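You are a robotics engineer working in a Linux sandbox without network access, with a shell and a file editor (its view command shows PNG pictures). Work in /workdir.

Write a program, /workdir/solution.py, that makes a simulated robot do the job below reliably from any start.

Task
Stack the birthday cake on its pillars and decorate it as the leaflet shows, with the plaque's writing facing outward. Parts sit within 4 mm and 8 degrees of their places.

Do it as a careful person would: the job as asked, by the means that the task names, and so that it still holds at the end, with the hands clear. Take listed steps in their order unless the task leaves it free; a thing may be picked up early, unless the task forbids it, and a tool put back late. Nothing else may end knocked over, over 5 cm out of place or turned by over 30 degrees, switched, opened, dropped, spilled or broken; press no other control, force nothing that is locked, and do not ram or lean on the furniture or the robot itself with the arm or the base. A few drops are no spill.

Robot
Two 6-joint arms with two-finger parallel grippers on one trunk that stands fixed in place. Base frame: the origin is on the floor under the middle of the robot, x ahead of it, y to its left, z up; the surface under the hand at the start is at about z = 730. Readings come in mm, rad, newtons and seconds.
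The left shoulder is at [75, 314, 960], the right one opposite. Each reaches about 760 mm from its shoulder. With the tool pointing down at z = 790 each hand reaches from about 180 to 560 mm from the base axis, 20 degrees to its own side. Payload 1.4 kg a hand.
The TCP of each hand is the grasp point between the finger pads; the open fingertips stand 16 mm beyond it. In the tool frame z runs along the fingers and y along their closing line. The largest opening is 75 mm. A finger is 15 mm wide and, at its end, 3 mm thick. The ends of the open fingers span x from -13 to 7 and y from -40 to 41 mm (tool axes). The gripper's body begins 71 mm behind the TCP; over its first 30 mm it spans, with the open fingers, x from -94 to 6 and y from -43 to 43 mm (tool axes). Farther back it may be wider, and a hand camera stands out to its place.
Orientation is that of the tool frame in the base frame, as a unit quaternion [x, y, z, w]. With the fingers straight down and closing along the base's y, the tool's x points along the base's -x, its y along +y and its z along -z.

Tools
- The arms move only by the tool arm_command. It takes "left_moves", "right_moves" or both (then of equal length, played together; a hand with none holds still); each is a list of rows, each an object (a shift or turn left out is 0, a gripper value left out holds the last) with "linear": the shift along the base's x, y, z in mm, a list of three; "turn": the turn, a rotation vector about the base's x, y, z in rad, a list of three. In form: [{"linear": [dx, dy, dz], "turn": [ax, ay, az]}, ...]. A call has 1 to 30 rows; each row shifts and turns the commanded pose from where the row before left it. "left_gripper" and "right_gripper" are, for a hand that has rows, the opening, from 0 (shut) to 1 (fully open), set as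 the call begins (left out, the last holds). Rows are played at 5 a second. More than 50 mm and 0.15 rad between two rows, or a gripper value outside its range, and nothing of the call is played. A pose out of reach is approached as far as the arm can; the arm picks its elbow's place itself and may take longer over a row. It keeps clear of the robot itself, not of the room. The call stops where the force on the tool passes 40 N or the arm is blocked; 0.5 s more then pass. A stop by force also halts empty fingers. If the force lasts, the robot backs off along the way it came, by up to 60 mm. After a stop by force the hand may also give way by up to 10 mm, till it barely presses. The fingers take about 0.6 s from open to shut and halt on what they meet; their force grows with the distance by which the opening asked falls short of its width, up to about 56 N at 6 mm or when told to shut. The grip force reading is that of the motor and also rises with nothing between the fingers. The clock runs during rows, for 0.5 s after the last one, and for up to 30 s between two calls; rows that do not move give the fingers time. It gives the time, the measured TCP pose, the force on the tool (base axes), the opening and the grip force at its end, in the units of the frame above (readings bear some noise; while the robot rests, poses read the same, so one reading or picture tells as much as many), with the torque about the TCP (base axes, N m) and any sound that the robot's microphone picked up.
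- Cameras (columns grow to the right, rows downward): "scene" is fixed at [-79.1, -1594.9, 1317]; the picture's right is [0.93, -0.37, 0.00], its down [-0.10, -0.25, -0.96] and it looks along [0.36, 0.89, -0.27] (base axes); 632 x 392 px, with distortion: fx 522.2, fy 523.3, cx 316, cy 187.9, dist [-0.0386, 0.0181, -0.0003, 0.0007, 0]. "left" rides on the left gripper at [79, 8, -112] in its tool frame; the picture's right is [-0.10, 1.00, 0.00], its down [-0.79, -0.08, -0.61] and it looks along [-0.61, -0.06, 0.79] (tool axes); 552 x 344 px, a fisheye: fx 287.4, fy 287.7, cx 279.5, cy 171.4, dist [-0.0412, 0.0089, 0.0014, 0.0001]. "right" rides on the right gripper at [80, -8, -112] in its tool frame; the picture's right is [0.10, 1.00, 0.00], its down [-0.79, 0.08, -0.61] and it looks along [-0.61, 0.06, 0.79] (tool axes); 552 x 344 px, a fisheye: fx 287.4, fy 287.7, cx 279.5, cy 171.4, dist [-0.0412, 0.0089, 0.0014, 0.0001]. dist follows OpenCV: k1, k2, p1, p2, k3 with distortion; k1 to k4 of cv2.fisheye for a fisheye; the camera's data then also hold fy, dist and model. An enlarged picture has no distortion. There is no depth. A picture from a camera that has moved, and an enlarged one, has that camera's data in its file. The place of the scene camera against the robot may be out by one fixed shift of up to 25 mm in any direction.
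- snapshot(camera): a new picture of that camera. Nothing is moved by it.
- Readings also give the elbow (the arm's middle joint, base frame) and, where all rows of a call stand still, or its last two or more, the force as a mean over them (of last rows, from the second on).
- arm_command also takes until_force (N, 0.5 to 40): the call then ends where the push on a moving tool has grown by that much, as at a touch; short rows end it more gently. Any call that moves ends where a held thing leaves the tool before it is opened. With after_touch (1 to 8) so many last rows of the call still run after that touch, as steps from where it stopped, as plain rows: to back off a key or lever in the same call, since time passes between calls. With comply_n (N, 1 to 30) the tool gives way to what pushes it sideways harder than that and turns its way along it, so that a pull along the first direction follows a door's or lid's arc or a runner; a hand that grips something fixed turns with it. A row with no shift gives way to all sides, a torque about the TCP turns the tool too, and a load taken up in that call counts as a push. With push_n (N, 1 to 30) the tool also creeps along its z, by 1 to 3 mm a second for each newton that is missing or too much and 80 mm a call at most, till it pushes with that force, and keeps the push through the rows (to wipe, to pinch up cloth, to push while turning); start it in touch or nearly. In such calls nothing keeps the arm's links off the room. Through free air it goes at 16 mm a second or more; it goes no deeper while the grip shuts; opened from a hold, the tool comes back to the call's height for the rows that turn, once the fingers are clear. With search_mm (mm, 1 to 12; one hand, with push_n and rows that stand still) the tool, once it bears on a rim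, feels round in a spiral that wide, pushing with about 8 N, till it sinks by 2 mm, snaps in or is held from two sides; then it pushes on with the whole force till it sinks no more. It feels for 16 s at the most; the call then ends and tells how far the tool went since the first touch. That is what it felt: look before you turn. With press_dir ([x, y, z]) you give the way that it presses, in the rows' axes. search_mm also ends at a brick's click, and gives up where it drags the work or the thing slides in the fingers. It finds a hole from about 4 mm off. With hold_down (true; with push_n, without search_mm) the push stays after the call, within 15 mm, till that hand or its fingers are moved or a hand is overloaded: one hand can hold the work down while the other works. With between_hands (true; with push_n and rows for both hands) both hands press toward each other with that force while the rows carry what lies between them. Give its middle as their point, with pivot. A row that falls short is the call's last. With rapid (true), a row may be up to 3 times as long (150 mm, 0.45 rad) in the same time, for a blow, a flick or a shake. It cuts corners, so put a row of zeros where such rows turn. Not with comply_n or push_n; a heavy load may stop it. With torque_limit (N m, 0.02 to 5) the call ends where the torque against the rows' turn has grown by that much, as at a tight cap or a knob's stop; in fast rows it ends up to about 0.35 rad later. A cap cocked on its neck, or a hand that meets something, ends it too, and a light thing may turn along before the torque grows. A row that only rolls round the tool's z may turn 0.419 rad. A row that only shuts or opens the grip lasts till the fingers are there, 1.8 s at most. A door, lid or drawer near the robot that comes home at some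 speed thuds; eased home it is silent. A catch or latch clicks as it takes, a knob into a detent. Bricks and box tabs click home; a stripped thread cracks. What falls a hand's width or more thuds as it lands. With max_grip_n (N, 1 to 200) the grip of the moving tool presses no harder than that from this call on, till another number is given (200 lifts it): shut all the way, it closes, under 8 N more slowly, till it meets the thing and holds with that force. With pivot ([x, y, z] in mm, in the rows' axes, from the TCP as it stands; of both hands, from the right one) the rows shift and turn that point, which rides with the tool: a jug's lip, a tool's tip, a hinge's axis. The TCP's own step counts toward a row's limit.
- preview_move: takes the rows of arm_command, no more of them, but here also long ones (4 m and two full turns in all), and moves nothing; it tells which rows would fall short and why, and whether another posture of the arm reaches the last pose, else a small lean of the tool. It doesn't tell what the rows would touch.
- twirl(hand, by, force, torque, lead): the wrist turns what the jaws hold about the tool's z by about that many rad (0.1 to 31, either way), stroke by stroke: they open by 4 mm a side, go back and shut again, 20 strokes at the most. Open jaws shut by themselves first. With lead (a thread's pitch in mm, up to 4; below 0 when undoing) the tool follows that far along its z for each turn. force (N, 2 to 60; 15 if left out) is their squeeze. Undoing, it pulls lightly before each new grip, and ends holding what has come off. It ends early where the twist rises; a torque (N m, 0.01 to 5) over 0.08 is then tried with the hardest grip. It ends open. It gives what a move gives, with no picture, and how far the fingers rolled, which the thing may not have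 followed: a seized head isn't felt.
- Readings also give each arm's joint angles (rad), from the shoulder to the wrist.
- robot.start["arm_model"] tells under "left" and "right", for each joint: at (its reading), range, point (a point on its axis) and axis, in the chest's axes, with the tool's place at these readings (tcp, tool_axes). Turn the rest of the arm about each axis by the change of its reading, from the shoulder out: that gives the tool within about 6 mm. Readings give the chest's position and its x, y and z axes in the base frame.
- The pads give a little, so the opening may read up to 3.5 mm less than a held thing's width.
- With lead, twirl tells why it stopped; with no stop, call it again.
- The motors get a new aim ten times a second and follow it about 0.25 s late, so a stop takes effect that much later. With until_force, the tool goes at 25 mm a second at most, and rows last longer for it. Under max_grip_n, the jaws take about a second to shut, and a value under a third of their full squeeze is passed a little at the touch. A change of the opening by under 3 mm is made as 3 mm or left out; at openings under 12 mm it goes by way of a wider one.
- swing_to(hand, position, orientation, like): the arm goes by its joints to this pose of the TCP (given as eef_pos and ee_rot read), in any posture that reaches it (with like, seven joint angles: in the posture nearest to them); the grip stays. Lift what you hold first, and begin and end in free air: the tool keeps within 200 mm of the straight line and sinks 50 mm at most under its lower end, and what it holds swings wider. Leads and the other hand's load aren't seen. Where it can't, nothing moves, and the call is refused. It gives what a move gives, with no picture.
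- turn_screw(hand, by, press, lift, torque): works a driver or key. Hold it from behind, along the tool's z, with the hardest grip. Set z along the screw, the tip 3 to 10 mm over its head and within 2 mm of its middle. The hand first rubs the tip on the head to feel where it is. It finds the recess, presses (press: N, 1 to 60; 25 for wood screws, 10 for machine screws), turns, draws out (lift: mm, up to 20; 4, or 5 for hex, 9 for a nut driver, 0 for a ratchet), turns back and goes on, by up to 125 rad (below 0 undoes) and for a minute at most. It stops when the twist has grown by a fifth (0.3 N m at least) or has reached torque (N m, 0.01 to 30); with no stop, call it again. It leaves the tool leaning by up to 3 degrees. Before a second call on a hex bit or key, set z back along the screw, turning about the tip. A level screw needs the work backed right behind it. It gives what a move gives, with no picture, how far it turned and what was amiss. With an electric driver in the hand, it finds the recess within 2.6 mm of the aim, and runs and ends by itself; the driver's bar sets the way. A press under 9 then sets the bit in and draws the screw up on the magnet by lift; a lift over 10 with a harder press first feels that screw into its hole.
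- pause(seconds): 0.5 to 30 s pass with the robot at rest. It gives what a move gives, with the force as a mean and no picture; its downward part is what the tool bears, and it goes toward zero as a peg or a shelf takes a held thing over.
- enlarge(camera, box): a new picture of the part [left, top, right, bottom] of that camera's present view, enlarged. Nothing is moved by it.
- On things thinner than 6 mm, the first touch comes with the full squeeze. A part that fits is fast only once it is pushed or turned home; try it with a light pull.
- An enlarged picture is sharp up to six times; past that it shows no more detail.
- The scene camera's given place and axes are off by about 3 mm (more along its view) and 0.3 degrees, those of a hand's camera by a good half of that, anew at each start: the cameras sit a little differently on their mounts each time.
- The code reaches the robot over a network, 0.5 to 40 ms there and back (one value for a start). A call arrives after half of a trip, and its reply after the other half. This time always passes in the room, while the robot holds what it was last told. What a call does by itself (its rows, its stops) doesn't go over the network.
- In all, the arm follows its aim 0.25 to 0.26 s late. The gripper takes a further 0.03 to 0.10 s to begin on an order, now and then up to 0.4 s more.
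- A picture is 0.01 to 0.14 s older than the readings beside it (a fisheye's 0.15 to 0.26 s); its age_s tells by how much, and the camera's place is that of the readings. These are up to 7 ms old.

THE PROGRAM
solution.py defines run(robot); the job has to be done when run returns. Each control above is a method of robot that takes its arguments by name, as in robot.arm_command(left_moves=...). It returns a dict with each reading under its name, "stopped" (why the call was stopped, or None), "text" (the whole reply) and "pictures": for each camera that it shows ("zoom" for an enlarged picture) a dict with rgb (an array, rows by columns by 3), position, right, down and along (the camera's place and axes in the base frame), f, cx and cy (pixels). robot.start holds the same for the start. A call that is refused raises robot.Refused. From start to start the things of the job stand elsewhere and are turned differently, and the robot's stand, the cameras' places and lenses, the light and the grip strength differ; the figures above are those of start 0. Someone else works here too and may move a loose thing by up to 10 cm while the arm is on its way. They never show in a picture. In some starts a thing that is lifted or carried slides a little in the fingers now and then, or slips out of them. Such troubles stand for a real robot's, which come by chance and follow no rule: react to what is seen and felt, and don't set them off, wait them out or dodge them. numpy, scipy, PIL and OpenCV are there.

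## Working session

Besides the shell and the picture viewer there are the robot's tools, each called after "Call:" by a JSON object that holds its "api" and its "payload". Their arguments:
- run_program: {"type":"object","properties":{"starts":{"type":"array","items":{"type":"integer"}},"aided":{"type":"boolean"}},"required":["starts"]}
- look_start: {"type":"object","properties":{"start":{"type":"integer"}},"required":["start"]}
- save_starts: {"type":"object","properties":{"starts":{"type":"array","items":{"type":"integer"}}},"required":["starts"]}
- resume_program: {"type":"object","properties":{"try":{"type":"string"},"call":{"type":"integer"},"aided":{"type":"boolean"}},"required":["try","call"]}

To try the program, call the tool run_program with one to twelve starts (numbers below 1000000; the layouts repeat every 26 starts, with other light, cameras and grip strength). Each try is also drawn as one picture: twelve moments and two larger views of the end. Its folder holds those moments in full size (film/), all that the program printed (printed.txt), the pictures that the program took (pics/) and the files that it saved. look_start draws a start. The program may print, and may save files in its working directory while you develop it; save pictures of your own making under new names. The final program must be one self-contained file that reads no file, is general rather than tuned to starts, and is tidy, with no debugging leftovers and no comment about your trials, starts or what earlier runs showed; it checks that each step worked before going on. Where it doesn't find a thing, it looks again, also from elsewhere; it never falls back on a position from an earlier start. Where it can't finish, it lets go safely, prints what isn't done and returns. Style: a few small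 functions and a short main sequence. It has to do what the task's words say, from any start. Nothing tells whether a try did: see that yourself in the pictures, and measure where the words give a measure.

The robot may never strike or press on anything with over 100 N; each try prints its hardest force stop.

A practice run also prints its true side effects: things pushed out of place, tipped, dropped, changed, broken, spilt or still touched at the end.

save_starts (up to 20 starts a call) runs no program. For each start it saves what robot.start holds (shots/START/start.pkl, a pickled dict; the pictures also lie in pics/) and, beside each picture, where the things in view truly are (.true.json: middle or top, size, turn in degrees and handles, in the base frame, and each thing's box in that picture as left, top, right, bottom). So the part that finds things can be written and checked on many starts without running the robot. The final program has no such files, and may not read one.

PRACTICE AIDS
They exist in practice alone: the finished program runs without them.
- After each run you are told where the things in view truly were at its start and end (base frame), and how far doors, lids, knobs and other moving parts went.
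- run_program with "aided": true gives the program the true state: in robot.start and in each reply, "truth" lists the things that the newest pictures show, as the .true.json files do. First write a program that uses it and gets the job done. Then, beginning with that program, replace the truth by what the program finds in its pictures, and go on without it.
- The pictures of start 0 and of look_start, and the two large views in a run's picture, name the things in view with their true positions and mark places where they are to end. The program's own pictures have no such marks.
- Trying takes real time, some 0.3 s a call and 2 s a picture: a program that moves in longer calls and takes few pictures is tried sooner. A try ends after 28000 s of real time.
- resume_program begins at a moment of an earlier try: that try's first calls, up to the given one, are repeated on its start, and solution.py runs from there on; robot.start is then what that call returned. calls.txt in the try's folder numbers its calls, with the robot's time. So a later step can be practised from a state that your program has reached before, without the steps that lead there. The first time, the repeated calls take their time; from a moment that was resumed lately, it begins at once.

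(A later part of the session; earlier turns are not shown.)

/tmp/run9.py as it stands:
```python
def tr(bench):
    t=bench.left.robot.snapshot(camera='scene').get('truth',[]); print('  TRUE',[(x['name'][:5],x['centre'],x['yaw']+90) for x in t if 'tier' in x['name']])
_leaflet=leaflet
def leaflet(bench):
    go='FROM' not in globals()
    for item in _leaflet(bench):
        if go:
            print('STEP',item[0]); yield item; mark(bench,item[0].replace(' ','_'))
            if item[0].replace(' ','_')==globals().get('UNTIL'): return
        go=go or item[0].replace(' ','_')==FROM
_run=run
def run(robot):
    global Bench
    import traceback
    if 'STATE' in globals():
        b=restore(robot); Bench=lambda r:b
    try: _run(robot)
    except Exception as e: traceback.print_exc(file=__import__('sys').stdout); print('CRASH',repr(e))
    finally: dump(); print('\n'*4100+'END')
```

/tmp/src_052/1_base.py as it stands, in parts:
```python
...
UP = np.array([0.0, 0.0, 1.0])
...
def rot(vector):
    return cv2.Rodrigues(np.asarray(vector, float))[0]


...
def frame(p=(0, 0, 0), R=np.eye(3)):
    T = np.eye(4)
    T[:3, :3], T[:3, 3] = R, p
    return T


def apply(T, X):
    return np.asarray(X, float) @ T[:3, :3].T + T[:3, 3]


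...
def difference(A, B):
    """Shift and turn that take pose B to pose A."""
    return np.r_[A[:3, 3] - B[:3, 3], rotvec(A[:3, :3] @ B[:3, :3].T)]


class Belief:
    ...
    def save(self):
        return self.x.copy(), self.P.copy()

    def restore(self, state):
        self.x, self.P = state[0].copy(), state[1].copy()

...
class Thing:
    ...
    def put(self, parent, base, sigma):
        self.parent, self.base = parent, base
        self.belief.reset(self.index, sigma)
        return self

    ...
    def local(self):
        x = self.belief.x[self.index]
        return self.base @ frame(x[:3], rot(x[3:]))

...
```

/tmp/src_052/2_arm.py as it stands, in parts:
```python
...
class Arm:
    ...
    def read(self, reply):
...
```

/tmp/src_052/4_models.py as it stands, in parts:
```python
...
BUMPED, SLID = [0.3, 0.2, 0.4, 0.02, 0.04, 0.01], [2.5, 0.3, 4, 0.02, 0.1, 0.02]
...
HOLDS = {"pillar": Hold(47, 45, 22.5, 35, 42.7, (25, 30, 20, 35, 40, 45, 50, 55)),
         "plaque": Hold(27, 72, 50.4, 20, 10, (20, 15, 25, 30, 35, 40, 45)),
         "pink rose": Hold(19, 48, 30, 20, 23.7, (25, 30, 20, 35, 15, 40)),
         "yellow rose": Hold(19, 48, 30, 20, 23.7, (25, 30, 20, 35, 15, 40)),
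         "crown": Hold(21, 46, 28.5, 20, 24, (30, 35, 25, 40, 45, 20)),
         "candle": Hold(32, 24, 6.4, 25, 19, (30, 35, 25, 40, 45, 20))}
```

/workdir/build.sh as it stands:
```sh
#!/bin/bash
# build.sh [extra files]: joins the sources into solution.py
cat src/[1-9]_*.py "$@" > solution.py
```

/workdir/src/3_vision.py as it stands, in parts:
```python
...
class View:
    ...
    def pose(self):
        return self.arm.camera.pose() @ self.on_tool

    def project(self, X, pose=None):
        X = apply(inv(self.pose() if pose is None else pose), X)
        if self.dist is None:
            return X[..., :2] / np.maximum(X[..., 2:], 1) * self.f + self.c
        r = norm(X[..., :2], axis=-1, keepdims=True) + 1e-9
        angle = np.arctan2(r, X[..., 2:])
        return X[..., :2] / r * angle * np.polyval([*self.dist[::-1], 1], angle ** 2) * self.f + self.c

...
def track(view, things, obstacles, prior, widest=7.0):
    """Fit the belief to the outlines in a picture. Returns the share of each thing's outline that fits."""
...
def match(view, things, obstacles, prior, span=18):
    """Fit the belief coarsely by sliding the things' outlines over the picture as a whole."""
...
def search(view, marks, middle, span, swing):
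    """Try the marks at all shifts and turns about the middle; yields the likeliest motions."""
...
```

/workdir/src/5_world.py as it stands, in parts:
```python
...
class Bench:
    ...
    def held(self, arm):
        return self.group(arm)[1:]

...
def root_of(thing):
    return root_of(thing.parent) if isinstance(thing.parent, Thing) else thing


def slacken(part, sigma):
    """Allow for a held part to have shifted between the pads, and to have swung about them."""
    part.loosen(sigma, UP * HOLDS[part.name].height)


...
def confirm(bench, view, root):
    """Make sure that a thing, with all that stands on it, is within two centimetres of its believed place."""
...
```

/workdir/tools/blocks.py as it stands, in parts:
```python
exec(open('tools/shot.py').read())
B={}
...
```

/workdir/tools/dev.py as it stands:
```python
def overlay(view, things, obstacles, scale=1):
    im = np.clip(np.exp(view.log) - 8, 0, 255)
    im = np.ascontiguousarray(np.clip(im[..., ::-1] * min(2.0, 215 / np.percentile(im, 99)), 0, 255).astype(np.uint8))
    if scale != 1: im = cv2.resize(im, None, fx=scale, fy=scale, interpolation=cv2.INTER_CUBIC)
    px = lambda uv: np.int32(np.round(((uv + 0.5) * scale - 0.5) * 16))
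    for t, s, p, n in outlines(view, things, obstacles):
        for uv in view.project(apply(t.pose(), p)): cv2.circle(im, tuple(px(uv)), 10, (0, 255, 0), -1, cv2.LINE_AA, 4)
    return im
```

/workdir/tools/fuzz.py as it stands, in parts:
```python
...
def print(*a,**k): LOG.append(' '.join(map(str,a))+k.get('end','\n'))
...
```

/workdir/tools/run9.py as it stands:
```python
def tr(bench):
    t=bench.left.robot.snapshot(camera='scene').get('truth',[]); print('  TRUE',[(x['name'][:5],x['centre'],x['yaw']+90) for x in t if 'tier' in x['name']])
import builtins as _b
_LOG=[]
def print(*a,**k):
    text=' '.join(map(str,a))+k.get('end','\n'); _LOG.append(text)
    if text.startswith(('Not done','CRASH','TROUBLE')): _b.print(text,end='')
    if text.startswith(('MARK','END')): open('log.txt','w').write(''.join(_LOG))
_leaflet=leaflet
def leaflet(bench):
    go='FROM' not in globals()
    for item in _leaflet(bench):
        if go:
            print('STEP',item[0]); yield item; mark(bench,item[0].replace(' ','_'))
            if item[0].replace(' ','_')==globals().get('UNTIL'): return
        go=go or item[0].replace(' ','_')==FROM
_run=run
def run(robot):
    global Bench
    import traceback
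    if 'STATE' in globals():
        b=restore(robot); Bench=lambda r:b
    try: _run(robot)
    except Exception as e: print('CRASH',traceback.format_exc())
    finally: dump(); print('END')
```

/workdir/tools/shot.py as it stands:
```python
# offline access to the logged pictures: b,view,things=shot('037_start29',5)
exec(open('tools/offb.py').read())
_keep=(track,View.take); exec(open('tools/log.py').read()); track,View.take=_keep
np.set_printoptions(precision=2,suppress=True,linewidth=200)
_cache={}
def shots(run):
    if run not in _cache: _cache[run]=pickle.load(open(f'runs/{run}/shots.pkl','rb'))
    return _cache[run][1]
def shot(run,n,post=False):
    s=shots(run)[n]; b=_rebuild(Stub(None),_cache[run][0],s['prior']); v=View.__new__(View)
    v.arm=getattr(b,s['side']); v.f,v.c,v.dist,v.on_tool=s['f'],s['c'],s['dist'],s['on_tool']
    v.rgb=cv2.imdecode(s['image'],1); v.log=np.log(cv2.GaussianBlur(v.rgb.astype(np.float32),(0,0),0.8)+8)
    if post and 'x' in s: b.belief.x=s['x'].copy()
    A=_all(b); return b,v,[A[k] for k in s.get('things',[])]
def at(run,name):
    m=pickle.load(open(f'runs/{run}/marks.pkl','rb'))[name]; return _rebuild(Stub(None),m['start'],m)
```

```bash
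cd /workdir; export OMP_NUM_THREADS=1; ./build.sh tools/dev.py tools/log.py tools/run9.py; tail -22 solution.py | head -8; grep -n "^UNTIL\|^FROM" solution.py; timeout 400 python3 tools/fuzz.py s 3 2>&1 | tail -5
```

```text
_LOG=[]
def print(*a,**k):
    text=' '.join(map(str,a))+k.get('end','\n'); _LOG.append(text)
    if text.startswith(('Not done','CRASH','TROUBLE')): _b.print(text,end='')
    if text.startswith(('MARK','END')): open('log.txt','w').write(''.join(_LOG))
_leaflet=leaflet
def leaflet(bench):
    go='FROM' not in globals()
3 L3 98s stand 1 ok
```

Call:
{"api": "run_program", "payload": {"starts": [151,207,177,138]}}

```text
start 151: the program ran to its end; ended at 1804 s after 871 calls; force stops 0; side effects: none; picture: runs/055_start151/film.png
truly, at the start (base frame, mm): large cake tier middle [613.0, 25.0, 775.0], turned -90.0 degrees; small cake tier middle [561.0, -234.0, 807.0], turned -86.0 degrees; pink sugar rose middle [457.0, 440.0, 760.0], turned -110.0 degrees; yellow sugar rose middle [439.0, 391.0, 760.0], turned -110.0 degrees; pink sugar rose middle [421.0, 342.0, 760.0], turned -110.0 degrees; yellow sugar rose middle [403.0, 294.0, 760.0], turned -110.0 degrees; yellow sugar rose middle [385.0, 245.0, 760.0], turned -110.0 degrees; pink sugar rose middle [505.0, 422.0, 760.0], turned -110.0 degrees; yellow sugar rose middle [487.0, 374.0, 760.0], turned -110.0 degrees; pink sugar rose middle [469.0, 325.0, 760.0], turned -110.0 degrees; gold crown middle [451.0, 276.0, 765.0], turned -110.0 degrees; blue candle middle [433.0, 227.0, 782.0], turned -110.0 degrees; blue candle middle [553.0, 405.0, 782.0], turned -110.0 degrees; blue candle middle [535.0, 356.0, 782.0], turned -110.0 degrees; blue candle middle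 [517.0, 307.0, 782.0], turned -110.0 degrees; blue candle middle [499.0, 258.0, 782.0], turned -110.0 degrees
truly, at the end (base frame, mm): large cake tier middle [303.0, -64.0, 775.0], turned -93.0 degrees; small cake tier middle [302.0, -63.0, 904.0], turned -93.0 degrees; pink sugar rose middle [228.0, -121.0, 818.0], turned 92.0 degrees; yellow sugar rose middle [282.0, -156.0, 818.0], turned 177.0 degrees; pink sugar rose middle [346.0, -149.0, 818.0], turned -172.0 degrees; yellow sugar rose middle [393.0, -38.0, 818.0], turned -104.0 degrees; yellow sugar rose middle [389.0, -102.0, 818.0], turned -164.0 degrees; pink sugar rose middle [235.0, 0.0, 818.0], turned 165.0 degrees; yellow sugar rose middle [293.0, 29.0, 818.0], turned 152.0 degrees; pink sugar rose middle [355.0, 14.0, 818.0], turned -169.0 degrees; gold crown middle [303.0, -63.0, 944.0], turned -104.0 degrees; blue candle middle [322.0, -101.0, 961.0], turned -127.0 degrees; blue candle middle [283.0, -25.0, 961.0], turned -174.0 degrees; blue candle middle [261.0, -61.0, 961.0], turned -176.0 degrees; blue candle middle [326.0, -28.0, 961.0], turned -165.0 degrees; blue candle middle [280.0, -99.0, 961.0], turned 176.0 degrees

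start 207: the program ran to its end; ended at 1852 s after 916 calls; force stops 0; side effects: cake low broken; picture: runs/055_start207/film.png
truly, at the start (base frame, mm): large cake tier middle [601.0, 6.0, 775.0], turned -87.0 degrees; small cake tier middle [603.0, -249.0, 807.0], turned -90.0 degrees; pink sugar rose middle [434.0, 435.0, 760.0], turned -82.0 degrees; yellow sugar rose middle [441.0, 384.0, 760.0], turned -82.0 degrees; pink sugar rose middle [449.0, 333.0, 760.0], turned -82.0 degrees; yellow sugar rose middle [456.0, 281.0, 760.0], turned -82.0 degrees; yellow sugar rose middle [464.0, 230.0, 760.0], turned -82.0 degrees; pink sugar rose middle [484.0, 443.0, 760.0], turned -82.0 degrees; yellow sugar rose middle [492.0, 391.0, 760.0], turned -82.0 degrees; pink sugar rose middle [499.0, 340.0, 760.0], turned -82.0 degrees; gold crown middle [507.0, 288.0, 765.0], turned -82.0 degrees; blue candle middle [514.0, 237.0, 782.0], turned -82.0 degrees; blue candle middle [535.0, 450.0, 782.0], turned -82.0 degrees; blue candle middle [542.0, 399.0, 782.0], turned -82.0 degrees; blue candle middle [550.0, 347.0, 782.0], turned -82.0 degrees; blue candle middle [557.0, 296.0, 782.0], turned -82.0 degrees
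truly, at the end (base frame, mm): large cake tier middle [311.0, -52.0, 772.0], turned -88.0 degrees; small cake tier middle [310.0, -51.0, 898.0], turned -88.0 degrees; pink sugar rose middle [355.0, 30.0, 812.0], turned -124.0 degrees; yellow sugar rose middle [401.0, -81.0, 812.0], turned -109.0 degrees; pink sugar rose middle [361.0, -132.0, 812.0], turned -138.0 degrees; yellow sugar rose middle [398.0, -18.0, 812.0], turned -72.0 degrees; yellow sugar rose middle [298.0, -145.0, 812.0], turned -128.0 degrees; pink sugar rose middle [237.0, 5.0, 812.0], turned -131.0 degrees; yellow sugar rose middle [295.0, 23.0, 829.0], turned 174.0 degrees; pink sugar rose middle [242.0, -115.0, 812.0], turned 154.0 degrees; gold crown middle [311.0, -52.0, 939.0], turned -102.0 degrees; blue candle middle [333.0, -87.0, 956.0], turned -97.0 degrees; blue candle middle [268.0, -53.0, 956.0], turned -175.0 degrees; blue candle middle [291.0, -89.0, 956.0], turned -170.0 degrees; blue candle middle [353.0, -50.0, 956.0], turned -121.0 degrees; blue candle middle [330.0, -14.0, 956.0], turned -124.0 degrees
TROUBLE Hopeless('the yellow rose does not sit in its place')
Not done: yellow rose 4: the yellow rose does not sit in its place

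start 177: the program ran to its end; ended at 1845 s after 891 calls; force stops 0; side effects: none; picture: runs/055_start177/film.png
truly, at the start (base frame, mm): large cake tier middle [613.0, 25.0, 775.0], turned -90.0 degrees; small cake tier middle [561.0, -234.0, 807.0], turned -86.0 degrees; pink sugar rose middle [457.0, 440.0, 760.0], turned -110.0 degrees; yellow sugar rose middle [439.0, 391.0, 760.0], turned -110.0 degrees; pink sugar rose middle [421.0, 342.0, 760.0], turned -110.0 degrees; yellow sugar rose middle [403.0, 294.0, 760.0], turned -110.0 degrees; yellow sugar rose middle [385.0, 245.0, 760.0], turned -110.0 degrees; pink sugar rose middle [505.0, 422.0, 760.0], turned -110.0 degrees; yellow sugar rose middle [487.0, 374.0, 760.0], turned -110.0 degrees; pink sugar rose middle [469.0, 325.0, 760.0], turned -110.0 degrees; gold crown middle [451.0, 276.0, 765.0], turned -110.0 degrees; blue candle middle [433.0, 227.0, 782.0], turned -110.0 degrees; blue candle middle [553.0, 405.0, 782.0], turned -110.0 degrees; blue candle middle [535.0, 356.0, 782.0], turned -110.0 degrees; blue candle middle [517.0, 307.0, 782.0], turned -110.0 degrees; blue candle middle [499.0, 258.0, 782.0], turned -110.0 degrees
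truly, at the end (base frame, mm): large cake tier middle [303.0, -62.0, 775.0], turned -92.0 degrees; small cake tier middle [303.0, -62.0, 904.0], turned -92.0 degrees; pink sugar rose middle [229.0, -120.0, 818.0], turned 92.0 degrees; yellow sugar rose middle [284.0, -154.0, 818.0], turned 176.0 degrees; pink sugar rose middle [347.0, -146.0, 818.0], turned -170.0 degrees; yellow sugar rose middle [393.0, -34.0, 818.0], turned -103.0 degrees; yellow sugar rose middle [390.0, -98.0, 818.0], turned -117.0 degrees; pink sugar rose middle [234.0, 1.0, 818.0], turned 166.0 degrees; yellow sugar rose middle [291.0, 31.0, 818.0], turned 151.0 degrees; pink sugar rose middle [354.0, 17.0, 818.0], turned -168.0 degrees; gold crown middle [303.0, -62.0, 944.0], turned -103.0 degrees; blue candle middle [323.0, -99.0, 961.0], turned -128.0 degrees; blue candle middle [283.0, -24.0, 961.0], turned -175.0 degrees; blue candle middle [261.0, -60.0, 961.0], turned 169.0 degrees; blue candle middle [325.0, -26.0, 961.0], turned -162.0 degrees; blue candle middle [281.0, -97.0, 961.0], turned 173.0 degrees

start 138: the program ran to its end; ended at 1780 s after 874 calls; force stops 0; side effects: none; picture: runs/055_start138/film.png
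truly, at the start (base frame, mm): large cake tier middle [590.0, -30.0, 775.0], turned -86.0 degrees; small cake tier middle [526.0, -300.0, 807.0], turned -88.0 degrees; pink sugar rose middle [482.0, 399.0, 760.0], turned -103.0 degrees; yellow sugar rose middle [471.0, 349.0, 760.0], turned -103.0 degrees; pink sugar rose middle [459.0, 298.0, 760.0], turned -103.0 degrees; yellow sugar rose middle [447.0, 247.0, 760.0], turned -103.0 degrees; yellow sugar rose middle [436.0, 197.0, 760.0], turned -103.0 degrees; pink sugar rose middle [532.0, 388.0, 760.0], turned -103.0 degrees; yellow sugar rose middle [520.0, 337.0, 760.0], turned -103.0 degrees; pink sugar rose middle [509.0, 287.0, 760.0], turned -103.0 degrees; gold crown middle [497.0, 236.0, 765.0], turned -103.0 degrees; blue candle middle [485.0, 185.0, 782.0], turned -103.0 degrees; blue candle middle [582.0, 376.0, 782.0], turned -103.0 degrees; blue candle middle [570.0, 326.0, 782.0], turned -103.0 degrees; blue candle middle [558.0, 275.0, 782.0], turned -103.0 degrees; blue candle middle [547.0, 224.0, 782.0], turned -103.0 degrees
truly, at the end (base frame, mm): large cake tier middle [310.0, -55.0, 775.0], turned -80.0 degrees; small cake tier middle [310.0, -55.0, 904.0], turned -80.0 degrees; pink sugar rose middle [342.0, 33.0, 818.0], turned -135.0 degrees; yellow sugar rose middle [311.0, -148.0, 818.0], turned -148.0 degrees; pink sugar rose middle [371.0, -126.0, 818.0], turned -139.0 degrees; yellow sugar rose middle [391.0, -7.0, 818.0], turned -72.0 degrees; yellow sugar rose middle [403.0, -70.0, 818.0], turned -114.0 degrees; pink sugar rose middle [229.0, -8.0, 818.0], turned -160.0 degrees; yellow sugar rose middle [278.0, 33.0, 818.0], turned 170.0 degrees; pink sugar rose middle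 [251.0, -126.0, 818.0], turned 154.0 degrees; gold crown middle [310.0, -55.0, 944.0], turned -102.0 degrees; blue candle middle [337.0, -87.0, 961.0], turned -173.0 degrees; blue candle middle [283.0, -22.0, 961.0], turned -169.0 degrees; blue candle middle [268.0, -62.0, 961.0], turned -168.0 degrees; blue candle middle [324.0, -15.0, 961.0], turned -138.0 degrees; blue candle middle [296.0, -95.0, 961.0], turned -155.0 degrees
TROUBLE Trouble('an arm was stopped (stopped in row 13 (right hand): the held thing left the tool; the commanded pose is now the measured one)')
```

```bash
cd /workdir; python3 - <<'E'
t=open('runs/055_start207/log.txt').read()
i=t.index('STEP yellow rose 4'); print(t[i:t.index('STEP the plaque')][:5000])
print('.......')
t=open('runs/055_start138/log.txt').read()
i=t.index('TROUBLE'); print(t[i-1500:i+1200])
E
grep -c MISSED runs/055*/log.txt; ls runs/055_start207/film | head -30
```

```text
STEP yellow rose 4
  choose yellow rose [   6.6   25.    12.1 -111.6]
[101][102] fit 0.98[103] fit 1.0  grasp err [1.1 0.1 1.7] width 30.1 cam [ 0.1  1.2 -0.7]
[104][104][104][104][104][104][104]  refit [49. 50. 41. 58. 22. 49.] [-4.3  0.1  3.9 -0.  -7.7 -0. ]
[105] fits 0.61 0.67   hover [ 1.4 -2.6] 7.0 -> [0.2 0.4] 7.6
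[106] fits 0.61 0.57   hover [ 0.4 -0.9] 7.0 -> [-0.1 -0.8] 7.2
   in [-1.4  0.4 -4.6][-0.4 -0.1 -6.7][107] fits 0.67 0.36 seen [-2.6  0.5 -5.4] [ 1.8 -0.8]   down [ 0.3 -0.9  6.1]   pushed [ 0.3 -0.3  3.4] [ 0.5 -0.5 -8.8]
[108]  left 0.02 [-0.1 -0.1 -1.1] [ 0.6 -0.4 -0. ]
[109][109][110]TROUBLE Hopeless('the yellow rose does not sit in its place')
Not done: yellow rose 4: the yellow rose does not sit in its place
MARK yellow_rose_4 965.7

.......
2  -0.5 -16.9] [-0.3 -0.2]   down [-0.7  0.4 -2.8]   pushed [-0.7 -0.4 -2.1] [-0.4 -0.3 -3.8]
[24]  left 0.88 [-0.  -0.5 -0.4] [ 0.4  0.  -0. ]
MARK pillar_2 208.2
STEP drawing the cake nearer by pillar 2
  choose pillar [ 9.  30.  41.1 41.1]
[25][26] fit 0.85[27] fit 0.83  grasp err [0.6 0.4 0.1] width 22.0 cam [-1.6 -0.2  1.1]
[28]   drag [-80. -10.   0.] [-65.7  -6.7   0. ] [-6.9 -1.  -1.6] [457. -28.   3.] [460.1 -26.8] 3
[29]   drag [-20.  -5.   0.] [-20.2  -4.8   0. ] [-6.5 -1.6 -1.5] [443. -30.   6.] [443.6 -29.5] 6
[30]  left 0.79 [-0.1 -0.1 -0.3] [ 0.2 -0.2  0. ]
MARK drawing_the_cake_nearer_by_pillar_2 244.1
STEP pillar 3
  choose pillar [ 10.1  30.  -24.2  47.4]
[31][32] fit 0.96[33] fit 0.96  grasp err [ 0.5 -0.8  2.1] width 22.4 cam [-1.6 -0.2  1.1]
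[34][34][34][34][34][34][34]  refit [80. 65. 35. 60. 20. 44.] [-0.4  0.4 -0.5 -0.1 -0.2  0.1]
[35] fits 0.52 1.0   hover [-2.2  1. ] 10.2 -> [-1.1  0.1] 9.5
   in [-0.5 -0.5 -0.4][ -1.7  -1.9 -16.8][36] fits 0.58 0.97 seen [  0.    0.5 -18.4] [-0.7 -0.7]   down [-0.6  0.6 -4.4]   pushed [-0.4 -0.  -2.6] [-0.3 -0.3 -3.9]
[37]  left 0.91 [-0.1 -0.  -0.7] [ 0.1 -0.3  0. ]
MARK pillar_3 313.3
STEP drawing the cake nearer by pillar 3
  choose pillar [11.7 25.  42.  42. ]
[38][39] fit 0.89[40] fit 0.88  grasp err [ 1.1 -0.8 -0.5] width 22.4 cam [-1.6 -0.2  1.1]
[41]   drag [-100.   15.    0.] [-70.2   8.5   0. ] [-6.8  1.1 -1.1] [383. -28.  -7.] [387.  -27.1] -4
[42]  left 0.03 [ 0.  -0.   0.3] [ 0.5  0.5 -0. ]
[43][43][44]TROUBLE Trouble('an arm was stopped (stopped in row 13 (right hand): the held thing left the tool; the commanded pose is now the measured one)')
  choose pillar [11.9 25.  50.2 50.2]
[45][46] fit 0.93[47] fit 0.91  grasp err [-0.5 -0.2 -0.3] width 23.6 cam [-1.6 -0.3  1.1]
[48]   drag [-35.   5.   0.] [-31.    7.4   0. ] [-7.8  0.3  0.4] [352. -19.  -3.] [355.  -18.8] -3
[49]  left 0.55 [-0.  -0.2 -0.2] [-1.6 -0.4  0. ]
MARK drawing_the_cake_nearer_by_pillar_3 393.5
STEP pink rose 1
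  choose pink rose [  8.8  25.   -0.7 -50. ]
[50][51] fit 0.98[52] fit 0.96  grasp err [-0.  -0.5  0.6] width 29.6 cam [ 3.2 -0.5 -0.9]
[53][53][53][53][53][53][53]  refit [108.  96.  58.  93.  69.  72.] [-0.2  0.2 -0.2  0.2 -0.4 -0.1]
[54] fits 0.93 0.99   hover [0.9 1. ] 11.4 -> [-0.   0.1] 9.0
[55] fits 0.9 1.0   hover [0.7 0.8] 8.9 -> [0.2 0.2] 9.3
   in [ 0.   0.4 -0.7][ -1.3   1.1 -19.6][56] fits 1.0 1.0 seen [ -0.5  -0.1 -21.1] [-0.9  1.5]   down [-2.  -0.4 -2.3]   pushed [-0.4  1.  -1.7] [-0.1  0.1 -4.5]
[57]  left 0.99 [-0.   0.  -0.5] [ 0.3 -0.4  0. ]
MARK pink_rose_1 465.7
STEP pink rose 2
  choose pink rose [  8.8  25.   13.4 -34.6]
[58][59] fit 0.96[60] fit 0.96  grasp err [-0.4 -0.5  0.6] 
runs/055_start138/log.txt:0
runs/055_start151/log.txt:0
runs/055_start177/log.txt:0
runs/055_start207/log.txt:1
00_0s.png
01_62s.png
02_110s.png
03_178s.png
04_290s.png
05_450s.png
06_626s.png
07_818s.png
08_1010s.png
09_1258s.png
10_1552s.png
11_1852s.png
```

```bash
cd /workdir; export OMP_NUM_THREADS=1; uptime; python3 - <<'E'
import cv2,numpy as np
ims=[cv2.imread(f'runs/055_start207/ov_{n:03d}.jpg') for n in (103,104,105,106,107,108)]
print([i.shape for i in ims])
ims=[cv2.resize(i,(400,400)) for i in ims]
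cv2.imwrite('/tmp/m.png',np.vstack([np.hstack(ims[:3]),np.hstack(ims[3:])]))
E
grep -n -B6 -A8 MISSED runs/055_start207/log.txt | cut -c1-220; ls -l --time-style=full-iso runs/055*/film.png runs/055*/ov_000.jpg runs/053*/film.png | awk '{print $7,$9}' | cut -c1-8,19-
```

```text
 04:26:29 up 20:33,  0 users,  load average: 0.15, 0.31, 0.40
[(552, 552, 3), (552, 552, 3), (552, 552, 3), (552, 552, 3), (552, 552, 3), (552, 552, 3)]
59-STEP pink rose 2
60-  choose pink rose [  8.8  25.   20.2 -35.1]
61-[54][55] fit 0.99[56] fit 0.93  grasp err [0.1 0.1 0.7] width 29.9 cam [ 0.2  1.3 -0.8]
62-[57][57][57][57][57][57][57]  refit [79. 88. 87. 92. 51. 57.] [-5.3  0.1  1.7  0.1 -5.7 -0. ]
63-[58] fits 0.78 0.96   hover [-1.  -1.7] 9.6 -> [-0.  0.] 8.4
64-   in [-0.4  0.1 -1.6][ 0.9 -1.4 -4.5] shaken [ 0.5 -1.4 -5. ][59] fits 0.78 0.91 seen [-4.1  0.4 -1.3] [ 5.5 -2.1]
65:  MISSED -1.3 [ 0.3  0.  -0.8]
66-[60][60][60][60][60][60][60]  refit [105.  90.  51.  84.  49.  57.] [ 0.3  0.6 -0.3 -1.6  0.7  0.7]
67-[61] fits 0.86 0.95   hover [-0. -2.] 11.8 -> [ 0.5 -1. ] 8.9
68-[62] fits 0.88 0.97   hover [ 0.6 -1. ] 8.8 -> [-0.   0.2] 9.4
69-   in [-0.5 -0.1 -2.4][ -0.5   0.7 -12.3][63] fits 0.38 0.96 seen [ -2.6   0.9 -14.8] [ 2.8 -1. ]   down [-2.6 -1.  -0.9]   pushed [-2.3  1.2 -2.6] [-0.6  0.6 -2.8]
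70-[64]  left 0.99 [-0.   0.  -0.4] [-0.   0.2  0. ]
71-MARK pink_rose_2 533.0
72-STEP pink rose 3
73-  choose pink rose [   5.6   15.     5.5 -134.3]
00:00:00 runs/053_start136/film.png
00:00:00 runs/053_start137/film.png
00:00:00 runs/053_start140/film.png
00:00:00 runs/053_start142/film.png
00:00:00 runs/053_start144/film.png
00:00:00 runs/053_start146/film.png
00:00:00 runs/053_start148/film.png
00:00:00 runs/053_start149/film.png
00:00:00 runs/053_start151/film.png
00:00:00 runs/053_start155/film.png
00:00:00 runs/055_start138/film.png
03:19:30 runs/055_start138/ov_000.jpg
00:00:00 runs/055_start151/film.png
03:19:30 runs/055_start151/ov_000.jpg
00:00:00 runs/055_start177/film.png
03:19:27 runs/055_start177/ov_000.jpg
00:00:00 runs/055_start207/film.png
03:19:29 runs/055_start207/ov_000.jpg
```

View /tmp/m.png

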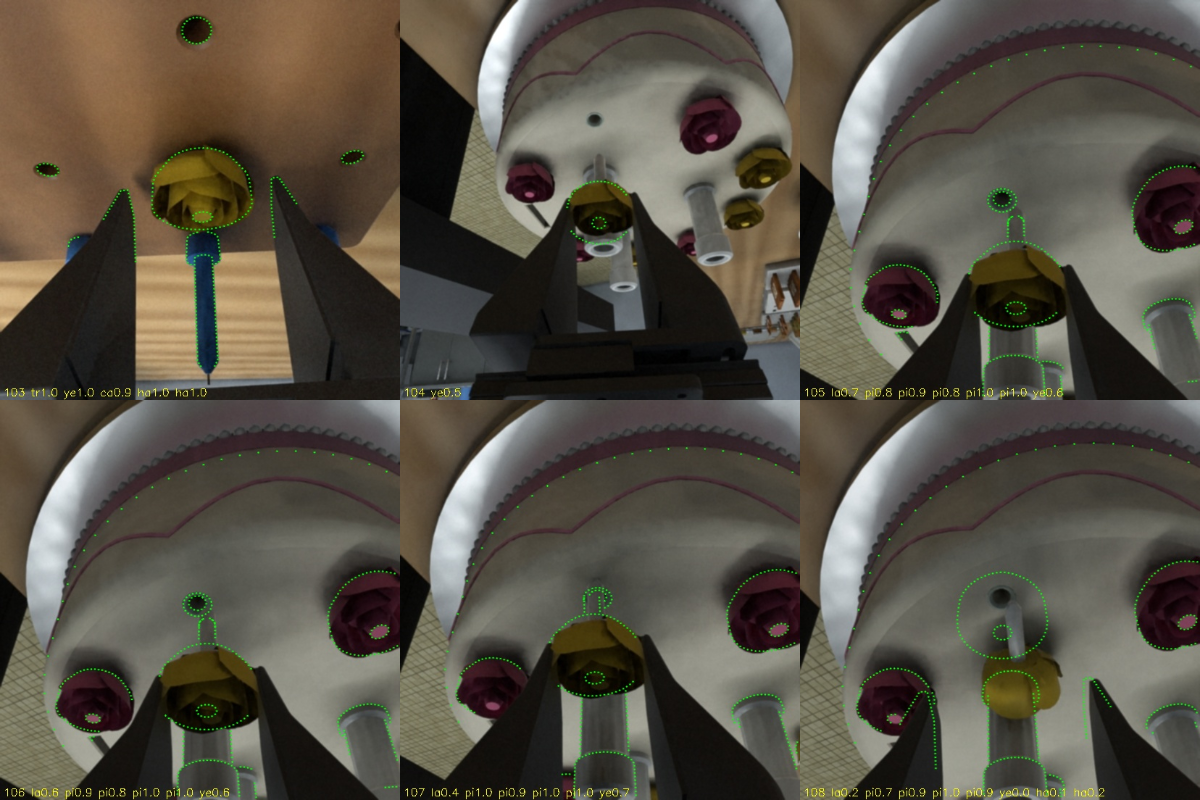

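```bash
cd /workdir; export OMP_NUM_THREADS=1; for r in 049 050 051 052 053 054 055; do echo $r $(ls -d runs/${r}_* | wc -l) $(find runs/${r}_* -newermt 2000-01-01 -printf '%TH:%TM\n' | sort | sed -n '1p;$p'); done; ls -l --time-style=+%H:%M runs/055_start207/ov_{020,060,100,140,180}.jpg | awk '{print $6,$7}'
cat > /tmp/hyp.py <<'E'
import sys,time,builtins
exec(open('tools/shot.py').read())
def hyp(run,n,angles,side='left'):
    b,v,things=shot(run,n); part=b.held(v.arm)[0]
    confirm(b,v,root_of(b.cake))
    belief,obstacles,start=b.belief,b.obstacles(),part.local(); pivot,state=apply(start,UP*HOLDS[part.name].height),belief.save(); ims=[]
    for angle in angles:
        belief.restore(state)
        slacken(part.put(v.arm, frame(pivot, rot([0, angle, 0])) @ frame(-pivot) @ start, [0] * 6), SLID)
        prior=belief.save(); match(v,[part],obstacles,prior,12); f=track(v,[part],obstacles,prior).get(part,0)
        T=part.local(); d=apply(T,UP*HOLDS[part.name].height)
        builtins.print(angle,round(f,2),'grip point',d,'swing',round(np.degrees(difference(T,start)[4]),1))
        c=v.project(apply(part.pose(),UP*5)).astype(int)*3; im=overlay(v,[part],obstacles,3); ims.append(cv2.getRectSubPix(im,(330,400),(float(c[0]),float(c[1]))))
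    return ims
ims=hyp('055_start207',104,[-0.25,-0.5,-0.75,-1.0])
b,v,_=shot('055_start207',105); raw=[cv2.resize(np.uint8(np.clip(shot('055_start207',n)[1].rgb[...,::-1]*1.8,0,255))[200:500,160:408],(330,400),interpolation=cv2.INTER_CUBIC) for n in (105,107,108,97)]
cv2.imwrite('/tmp/m.png',np.vstack([np.hstack(ims),np.hstack(raw)]))
E
python3 /tmp/hyp.py
```

```text
049 6 21:04 22:06
050 4 22:37 23:34
051 6 00:00 23:59
052 6 00:57 01:44
053 10 01:47 03:00
054 8 03:09 03:11
055 4 03:19 04:25
03:23 runs/055_start207/ov_020.jpg
03:34 runs/055_start207/ov_060.jpg
03:47 runs/055_start207/ov_100.jpg
03:59 runs/055_start207/ov_140.jpg
04:09 runs/055_start207/ov_180.jpg
-0.25 0.58 grip point [-0.43  0.09  4.17] swing -7.5
-0.5 0.49 grip point [-0.26  0.22  1.81] swing -26.3
-0.75 0.55 grip point [0.18 0.14 0.31] swing -38.4
-1.0 0.39 grip point [-2.28  0.15  2.71] swing -57.1
```

View /tmp/m.png

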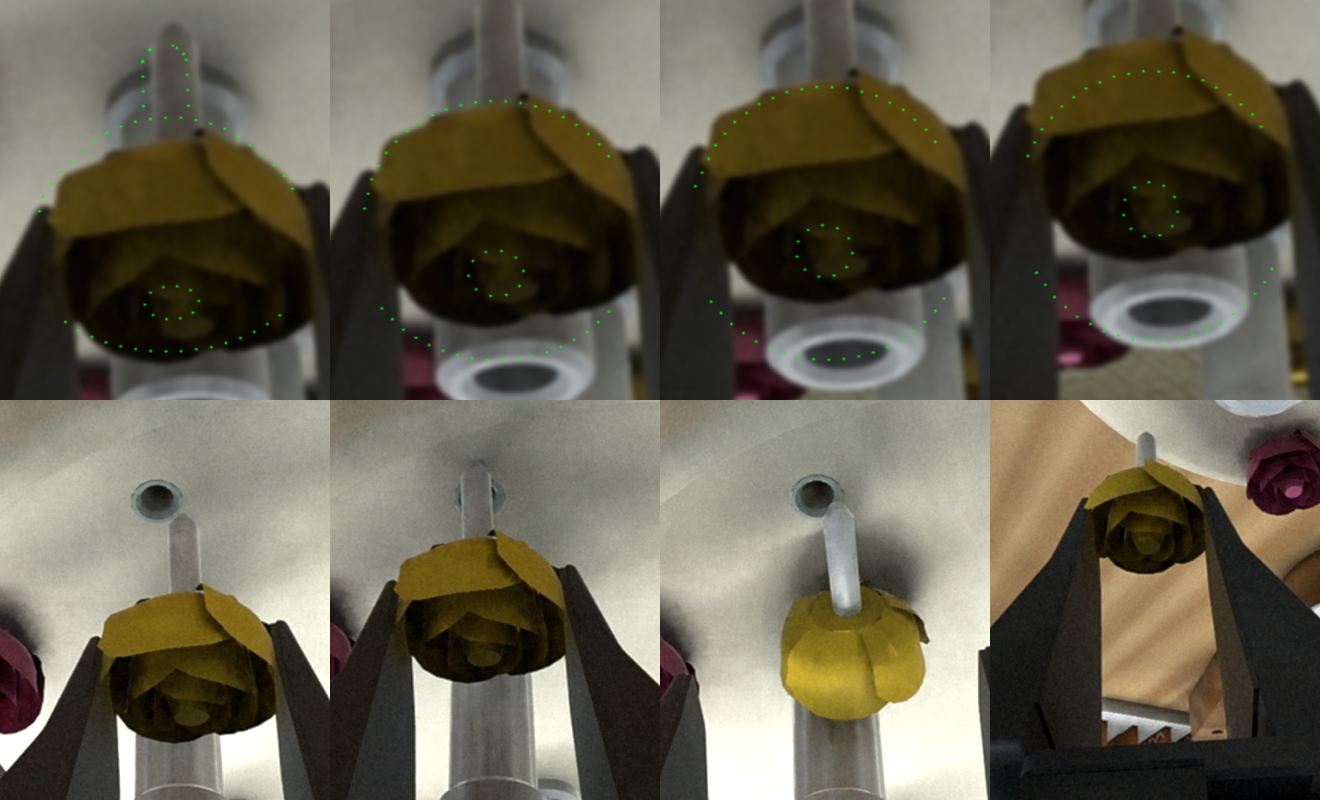

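```bash
cd /workdir; export OMP_NUM_THREADS=1; cat > /tmp/hyp2.py <<'E'
import sys,time,builtins
exec(open('tools/shot.py').read())
def hyp(run,n,guesses,show=4):
    b,v,things=shot(run,n); part=b.held(v.arm)[0]
    confirm(b,v,root_of(b.cake))
    belief,obstacles,start=b.belief,b.obstacles(),part.local(); pivot,state=apply(start,UP*HOLDS[part.name].height),belief.save(); out=[]
    builtins.print('pivot',pivot)
    for angle,dx,dz,m in guesses:
        belief.restore(state)
        slacken(part.put(v.arm, frame(pivot+[dx,0,dz], rot([0, angle, 0])) @ frame(-pivot) @ start, [0] * 6), SLID)
        prior=belief.save()
        if m: match(v,[part],obstacles,prior,12)
        f=track(v,[part],obstacles,prior).get(part,0)
        T=part.local(); d=apply(T,UP*HOLDS[part.name].height)
        c=v.project(apply(part.pose(),UP*2)).astype(int)*3; im=overlay(v,[part],obstacles,3)
        out.append((f,(angle,dx,dz,m),d-pivot,round(np.degrees(difference(T,start)[4]),1),cv2.getRectSubPix(im,(330,400),(float(c[0]),float(c[1])))))
    out.sort(key=lambda o:-o[0])
    for o in out[:10]: builtins.print(round(o[0],2),*o[1:4])
    return [o[4] for o in out[:show]]
t=time.time()
ims=hyp('055_start207',104,[(a,dx,dz,0) for a in (0,0.2,0.4,0.6) for dx in (-9,-6,-3,0,3) for dz in (-6,0,6)]+[(a,0,0,1) for a in(0.25,0.5,0.75)])
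builtins.print(time.time()-t)
cv2.imwrite('/tmp/m.png',np.hstack(ims))
E
python3 /tmp/hyp2.py
grep -ho "seen \[[^]]*\] \[[^]]*\]   down" runs/04[89]*/log.txt runs/05[015]*/log.txt | sed 's/seen \[//; s/\].*//' | awk '{print int($3)}' | sort -n | uniq -c | tr '\n' ';'
```

```text
pivot [1.65 0.   1.09]
0.65 (0.2, -3, 0, 0) [-3.58  0.36  2.16] 0.8
0.63 (0.2, -6, 6, 0) [-6.41  0.19  5.94] -0.1
0.63 (0, -3, 6, 0) [-4.61 -0.44  6.46] -11.9
0.62 (0, 0, 0, 0) [-2.1   0.13  2.39] -9.7
0.61 (0.2, -9, 6, 0) [-7.83  0.29  6.09] 5.8
0.61 (0, -9, 6, 0) [-6.65 -0.51  5.49] -8.6
0.61 (0, -6, 0, 0) [-4.11 -0.35  1.81] -9.8
0.61 (0, -3, 0, 0) [-3.09 -0.27  0.31] -10.0
0.58 (0.4, -9, -6, 0) [-3.78 -0.35  0.72] -8.3
0.58 (0, -6, 6, 0) [-6.42 -0.12  5.28] -8.2
22.860881567001343
      2 -28;      4 -27;      2 -26;      3 -25;      2 -24;      8 -23;      8 -22;     14 -21;     16 -20;     25 -19;     24 -18;     33 -17;     29 -16;     44 -15;     58 -14;     46 -13;     37 -12;     51 -11;     45 -10;     18 -9;     10 -8;      2 -7;      2 -6;      2 -5;      1 -4;
```

View /tmp/m.png

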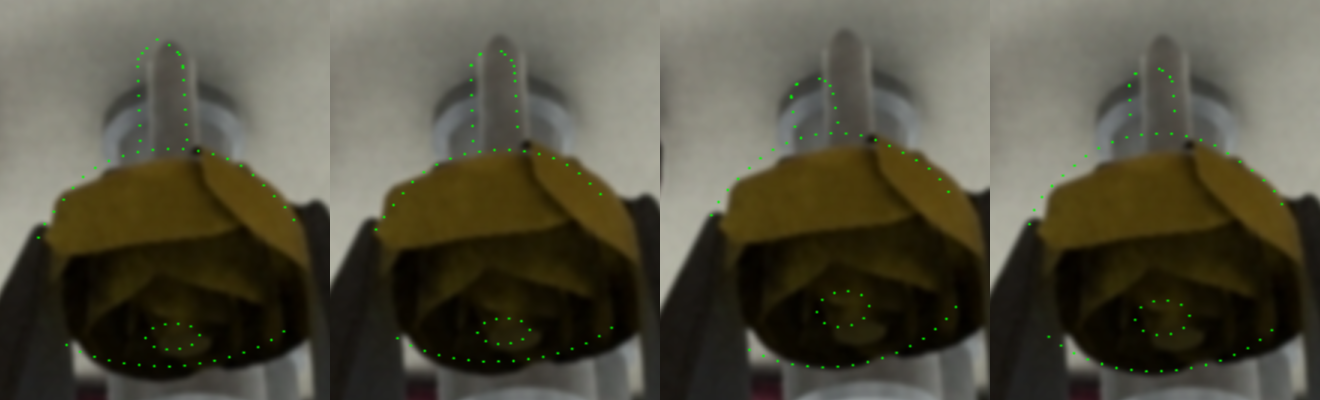

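```bash
cd /workdir; export OMP_NUM_THREADS=1; sed -i '/^t=time.time()/,$d; s/    confirm(b,v,root_of(b.cake))/    track(v,b.group(b.cake),b.obstacles(),b.belief.save())/; s/c=v.project(apply(part.pose(),UP\*2)).astype(int)\*3; im=overlay(v,\[part\],obstacles,3)/c=v.project(apply(part.pose(),UP*2)).astype(int)*2; im=overlay(v,[part],obstacles,2)/' /tmp/hyp2.py; cat >> /tmp/hyp2.py <<'E'
G=[(a,0,0,1) for a in(0,0.25,-0.25,0.5,-0.5,0.75)]+[(a,dx,dz,0) for a in (0.15,0.3,0.45) for dx,dz in ((0,0),(3,-3),(-3,0),(0,-4))]
ims=hyp('055_start207',105,G,2)+hyp('055_start207',106,G,2)
cv2.imwrite('/tmp/m.png',np.hstack(ims))
E
python3 /tmp/hyp2.py &
python3 - <<'E'
import re,glob,collections,numpy as np
rows=[];seen=[]
for f in sorted(glob.glob('runs/049*/log.txt')+glob.glob('runs/05[015]*/log.txt')+glob.glob('runs/048*/log.txt')):
    t=open(f).read()
    for st in t.split('STEP ')[1:]:
        name=re.sub(r' ?\d+$','',st.split('\n')[0])
        for a in st.split('  refit ')[1:]:
            m=re.match(r'\[([^\]]*)\] \[([^\]]*)\]',a); g=np.array(m[1].split(),float); d=np.array(m[2].split(),float)
            fits=[float(x) for x in re.findall(r'fits (\S+) \S+   hover',a)]; s=re.search(r'seen \[([^\]]*)\]',a)
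            z=float(s[1].split()[2]) if s else np.nan
            rows.append((name,g.argmax(),g.max(),min(fits or [np.nan]),z,'MISSED' in a,f[5:17],d[[0,2,4]]))
for name in sorted({r[0] for r in rows}):
    R=[r for r in rows if r[0]==name and r[1]==0 and not r[5]]
    if R: print(name,len(R),'hover fit pct',np.nanpercentile([r[3] for r in R],[0,5,25,50]).round(2),'seen',np.nanpercentile([r[4] for r in R],[100,97,50]).round(1))
for r in rows:
    if r[1] or r[5] or r[4]>-8: print(r[0],*r[1:])
E
wait
```

```text
candle 149 hover fit pct [0.44 0.6  0.75 0.81] seen [ -7.9  -9.1 -13.3]
pillar 76 hover fit pct [0.36 0.5  0.55 0.63] seen [-11.  -12.  -19.6]
pink rose 98 hover fit pct [0.73 0.75 0.8  0.84] seen [ -6.6  -9.6 -14.4]
the crown 25 hover fit pct [0.78 0.81 0.84 0.86] seen [-12.7 -12.8 -14.5]
the plaque 23 hover fit pct [0.72 0.72 0.73 1.  ] seen [ -4.5  -5.2 -10.3]
yellow rose 100 hover fit pct [0.7  0.74 0.79 0.85] seen [ -8.3  -9.3 -16.7]
the plaque 1 70.0 0.74 -11.6 False 048_start92/ [0.2 3.8 0.4]
pillar 1 78.0 0.69 -14.7 False 048_start93/ [-3.5  1.4  0.7]
pink rose 1 87.0 0.78 -8.6 False 048_start93/ [-1.1 -2.4  0.5]
the plaque 0 84.0 0.72 -6.8 False 048_start94/ [-1.1 -0.3 -1. ]
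candle 0 75.0 0.81 -7.9 False 048_start94/ [-1.8 -0.2 -1.4]
the plaque 3 74.0 0.77 -12.5 False 048_start97/ [ 0.4  4.4 -1.9]
pink rose 3 84.0 0.69 -3.7 True 049_start100 [-6.4 -2.2 -3.7]
the plaque 0 86.0 0.73 -7.6 False 049_start103 [-1.6 -0.2 -1.6]
pillar 1 68.0 0.47 -14.7 False 049_start105 [-3.2 -2.7  1.5]
pink rose 3 90.0 nan nan False 049_start105 [ 0.4  7.9 -9. ]
the plaque 2 69.0 0.73 -10.0 False 049_start108 [-0.8  5.6 -1.2]
yellow rose 1 69.0 0.81 -10.6 False 049_start90/ [-1.6 -0.9  2.6]
the plaque 0 84.0 0.72 -5.6 False 049_start95/ [-0.6  0.  -0.9]
pink rose 2 98.0 0.98 -17.5 False 050_start100 [-4.3  2.6  0.6]
yellow rose 1 87.0 0.93 -10.5 False 050_start100 [-3.5  0.7 -0.2]
the plaque 0 110.0 0.99 1.1 True 050_start100 [-1.9 -0.1 -1.4]
pillar 0 75.0 0.32 -24.5 True 050_start105 [-0.8 -0.5  0. ]
yellow rose 1 72.0 0.84 -11.5 False 050_start105 [-3.6 -0.4  0.1]
candle 2 76.0 0.79 -8.4 False 051_start109 [-3.4 -1.3  0.6]
the plaque 0 112.0 1.0 -4.5 False 051_start117 [-0.7  0.1 -0.6]
pink rose 1 98.0 0.82 -17.8 False 051_start128 [-3.6  0.2 -1. ]
pink rose 1 93.0 0.9 -15.9 False 055_start177 [-0.9 -2.5 -0.1]
pink rose 0 105.0 0.83 -6.6 False 055_start177 [-1.2  1.1 -4.4]
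pink rose 3 92.0 0.78 -1.3 True 055_start207 [-5.3  1.7 -5.7]
pink rose 1 91.0 0.94 -11.0 False 055_start207 [-3.1  0.6  0.9]
yellow rose 3 58.0 0.61 -5.4 False 055_start207 [-4.3  3.9 -7.7]
pivot [-0.3   0.07  4.02]
0.73 (0.15, -3, 0, 0) [-4.47  0.68  1.06] 6.0
0.73 (0, 0, 0, 1) [-3.17  0.72 -0.7 ] 5.8
0.57 (0.3, 0, -4, 0) [ 0.13 -0.01 -5.32] 22.3
0.55 (0.45, 0, -4, 0) [-0.75 -0.   -3.69] 23.3
0.54 (0.25, 0, 0, 1) [-2.29  0.34 -1.95] 18.3
0.53 (0.45, -3, 0, 0) [-2.34 -0.05 -1.84] 25.1
0.53 (0.15, 0, -4, 0) [-0.44  0.23 -4.34] 19.9
0.52 (0.5, 0, 0, 1) [-1.76 -0.08 -2.65] 24.7
0.51 (-0.5, 0, 0, 1) [-1.6   0.31 -1.08] -25.2
0.47 (0.3, -3, 0, 0) [-2.39 -0.07 -1.22] 25.4
pivot [-1.43  0.2   5.35]
0.58 (0.15, 0, -4, 0) [ 0.82  0.07 -5.08] 19.3
0.58 (0.45, 0, -4, 0) [-0.23  0.04 -3.71] 21.2
0.56 (0.3, 0, -4, 0) [ 0.3   0.03 -4.43] 20.3
0.56 (0.15, -3, 0, 0) [-1.78  0.16 -1.33] 20.1
0.54 (-0.25, 0, 0, 1) [-1.72  0.16  0.09] -9.5
0.53 (0.5, 0, 0, 1) [-2.17  0.04 -0.45] 22.5
0.51 (0.45, -3, 0, 0) [-2.48  0.01 -0.51] 23.3
0.5 (0.3, -3, 0, 0) [-2.03 -0.06 -0.74] 22.9
0.43 (0.75, 0, 0, 1) [-5.68 -0.15 -2.69] 40.2
0.42 (0.45, 0, 0, 0) [-0.84 -0.08  2.36] 18.2
```

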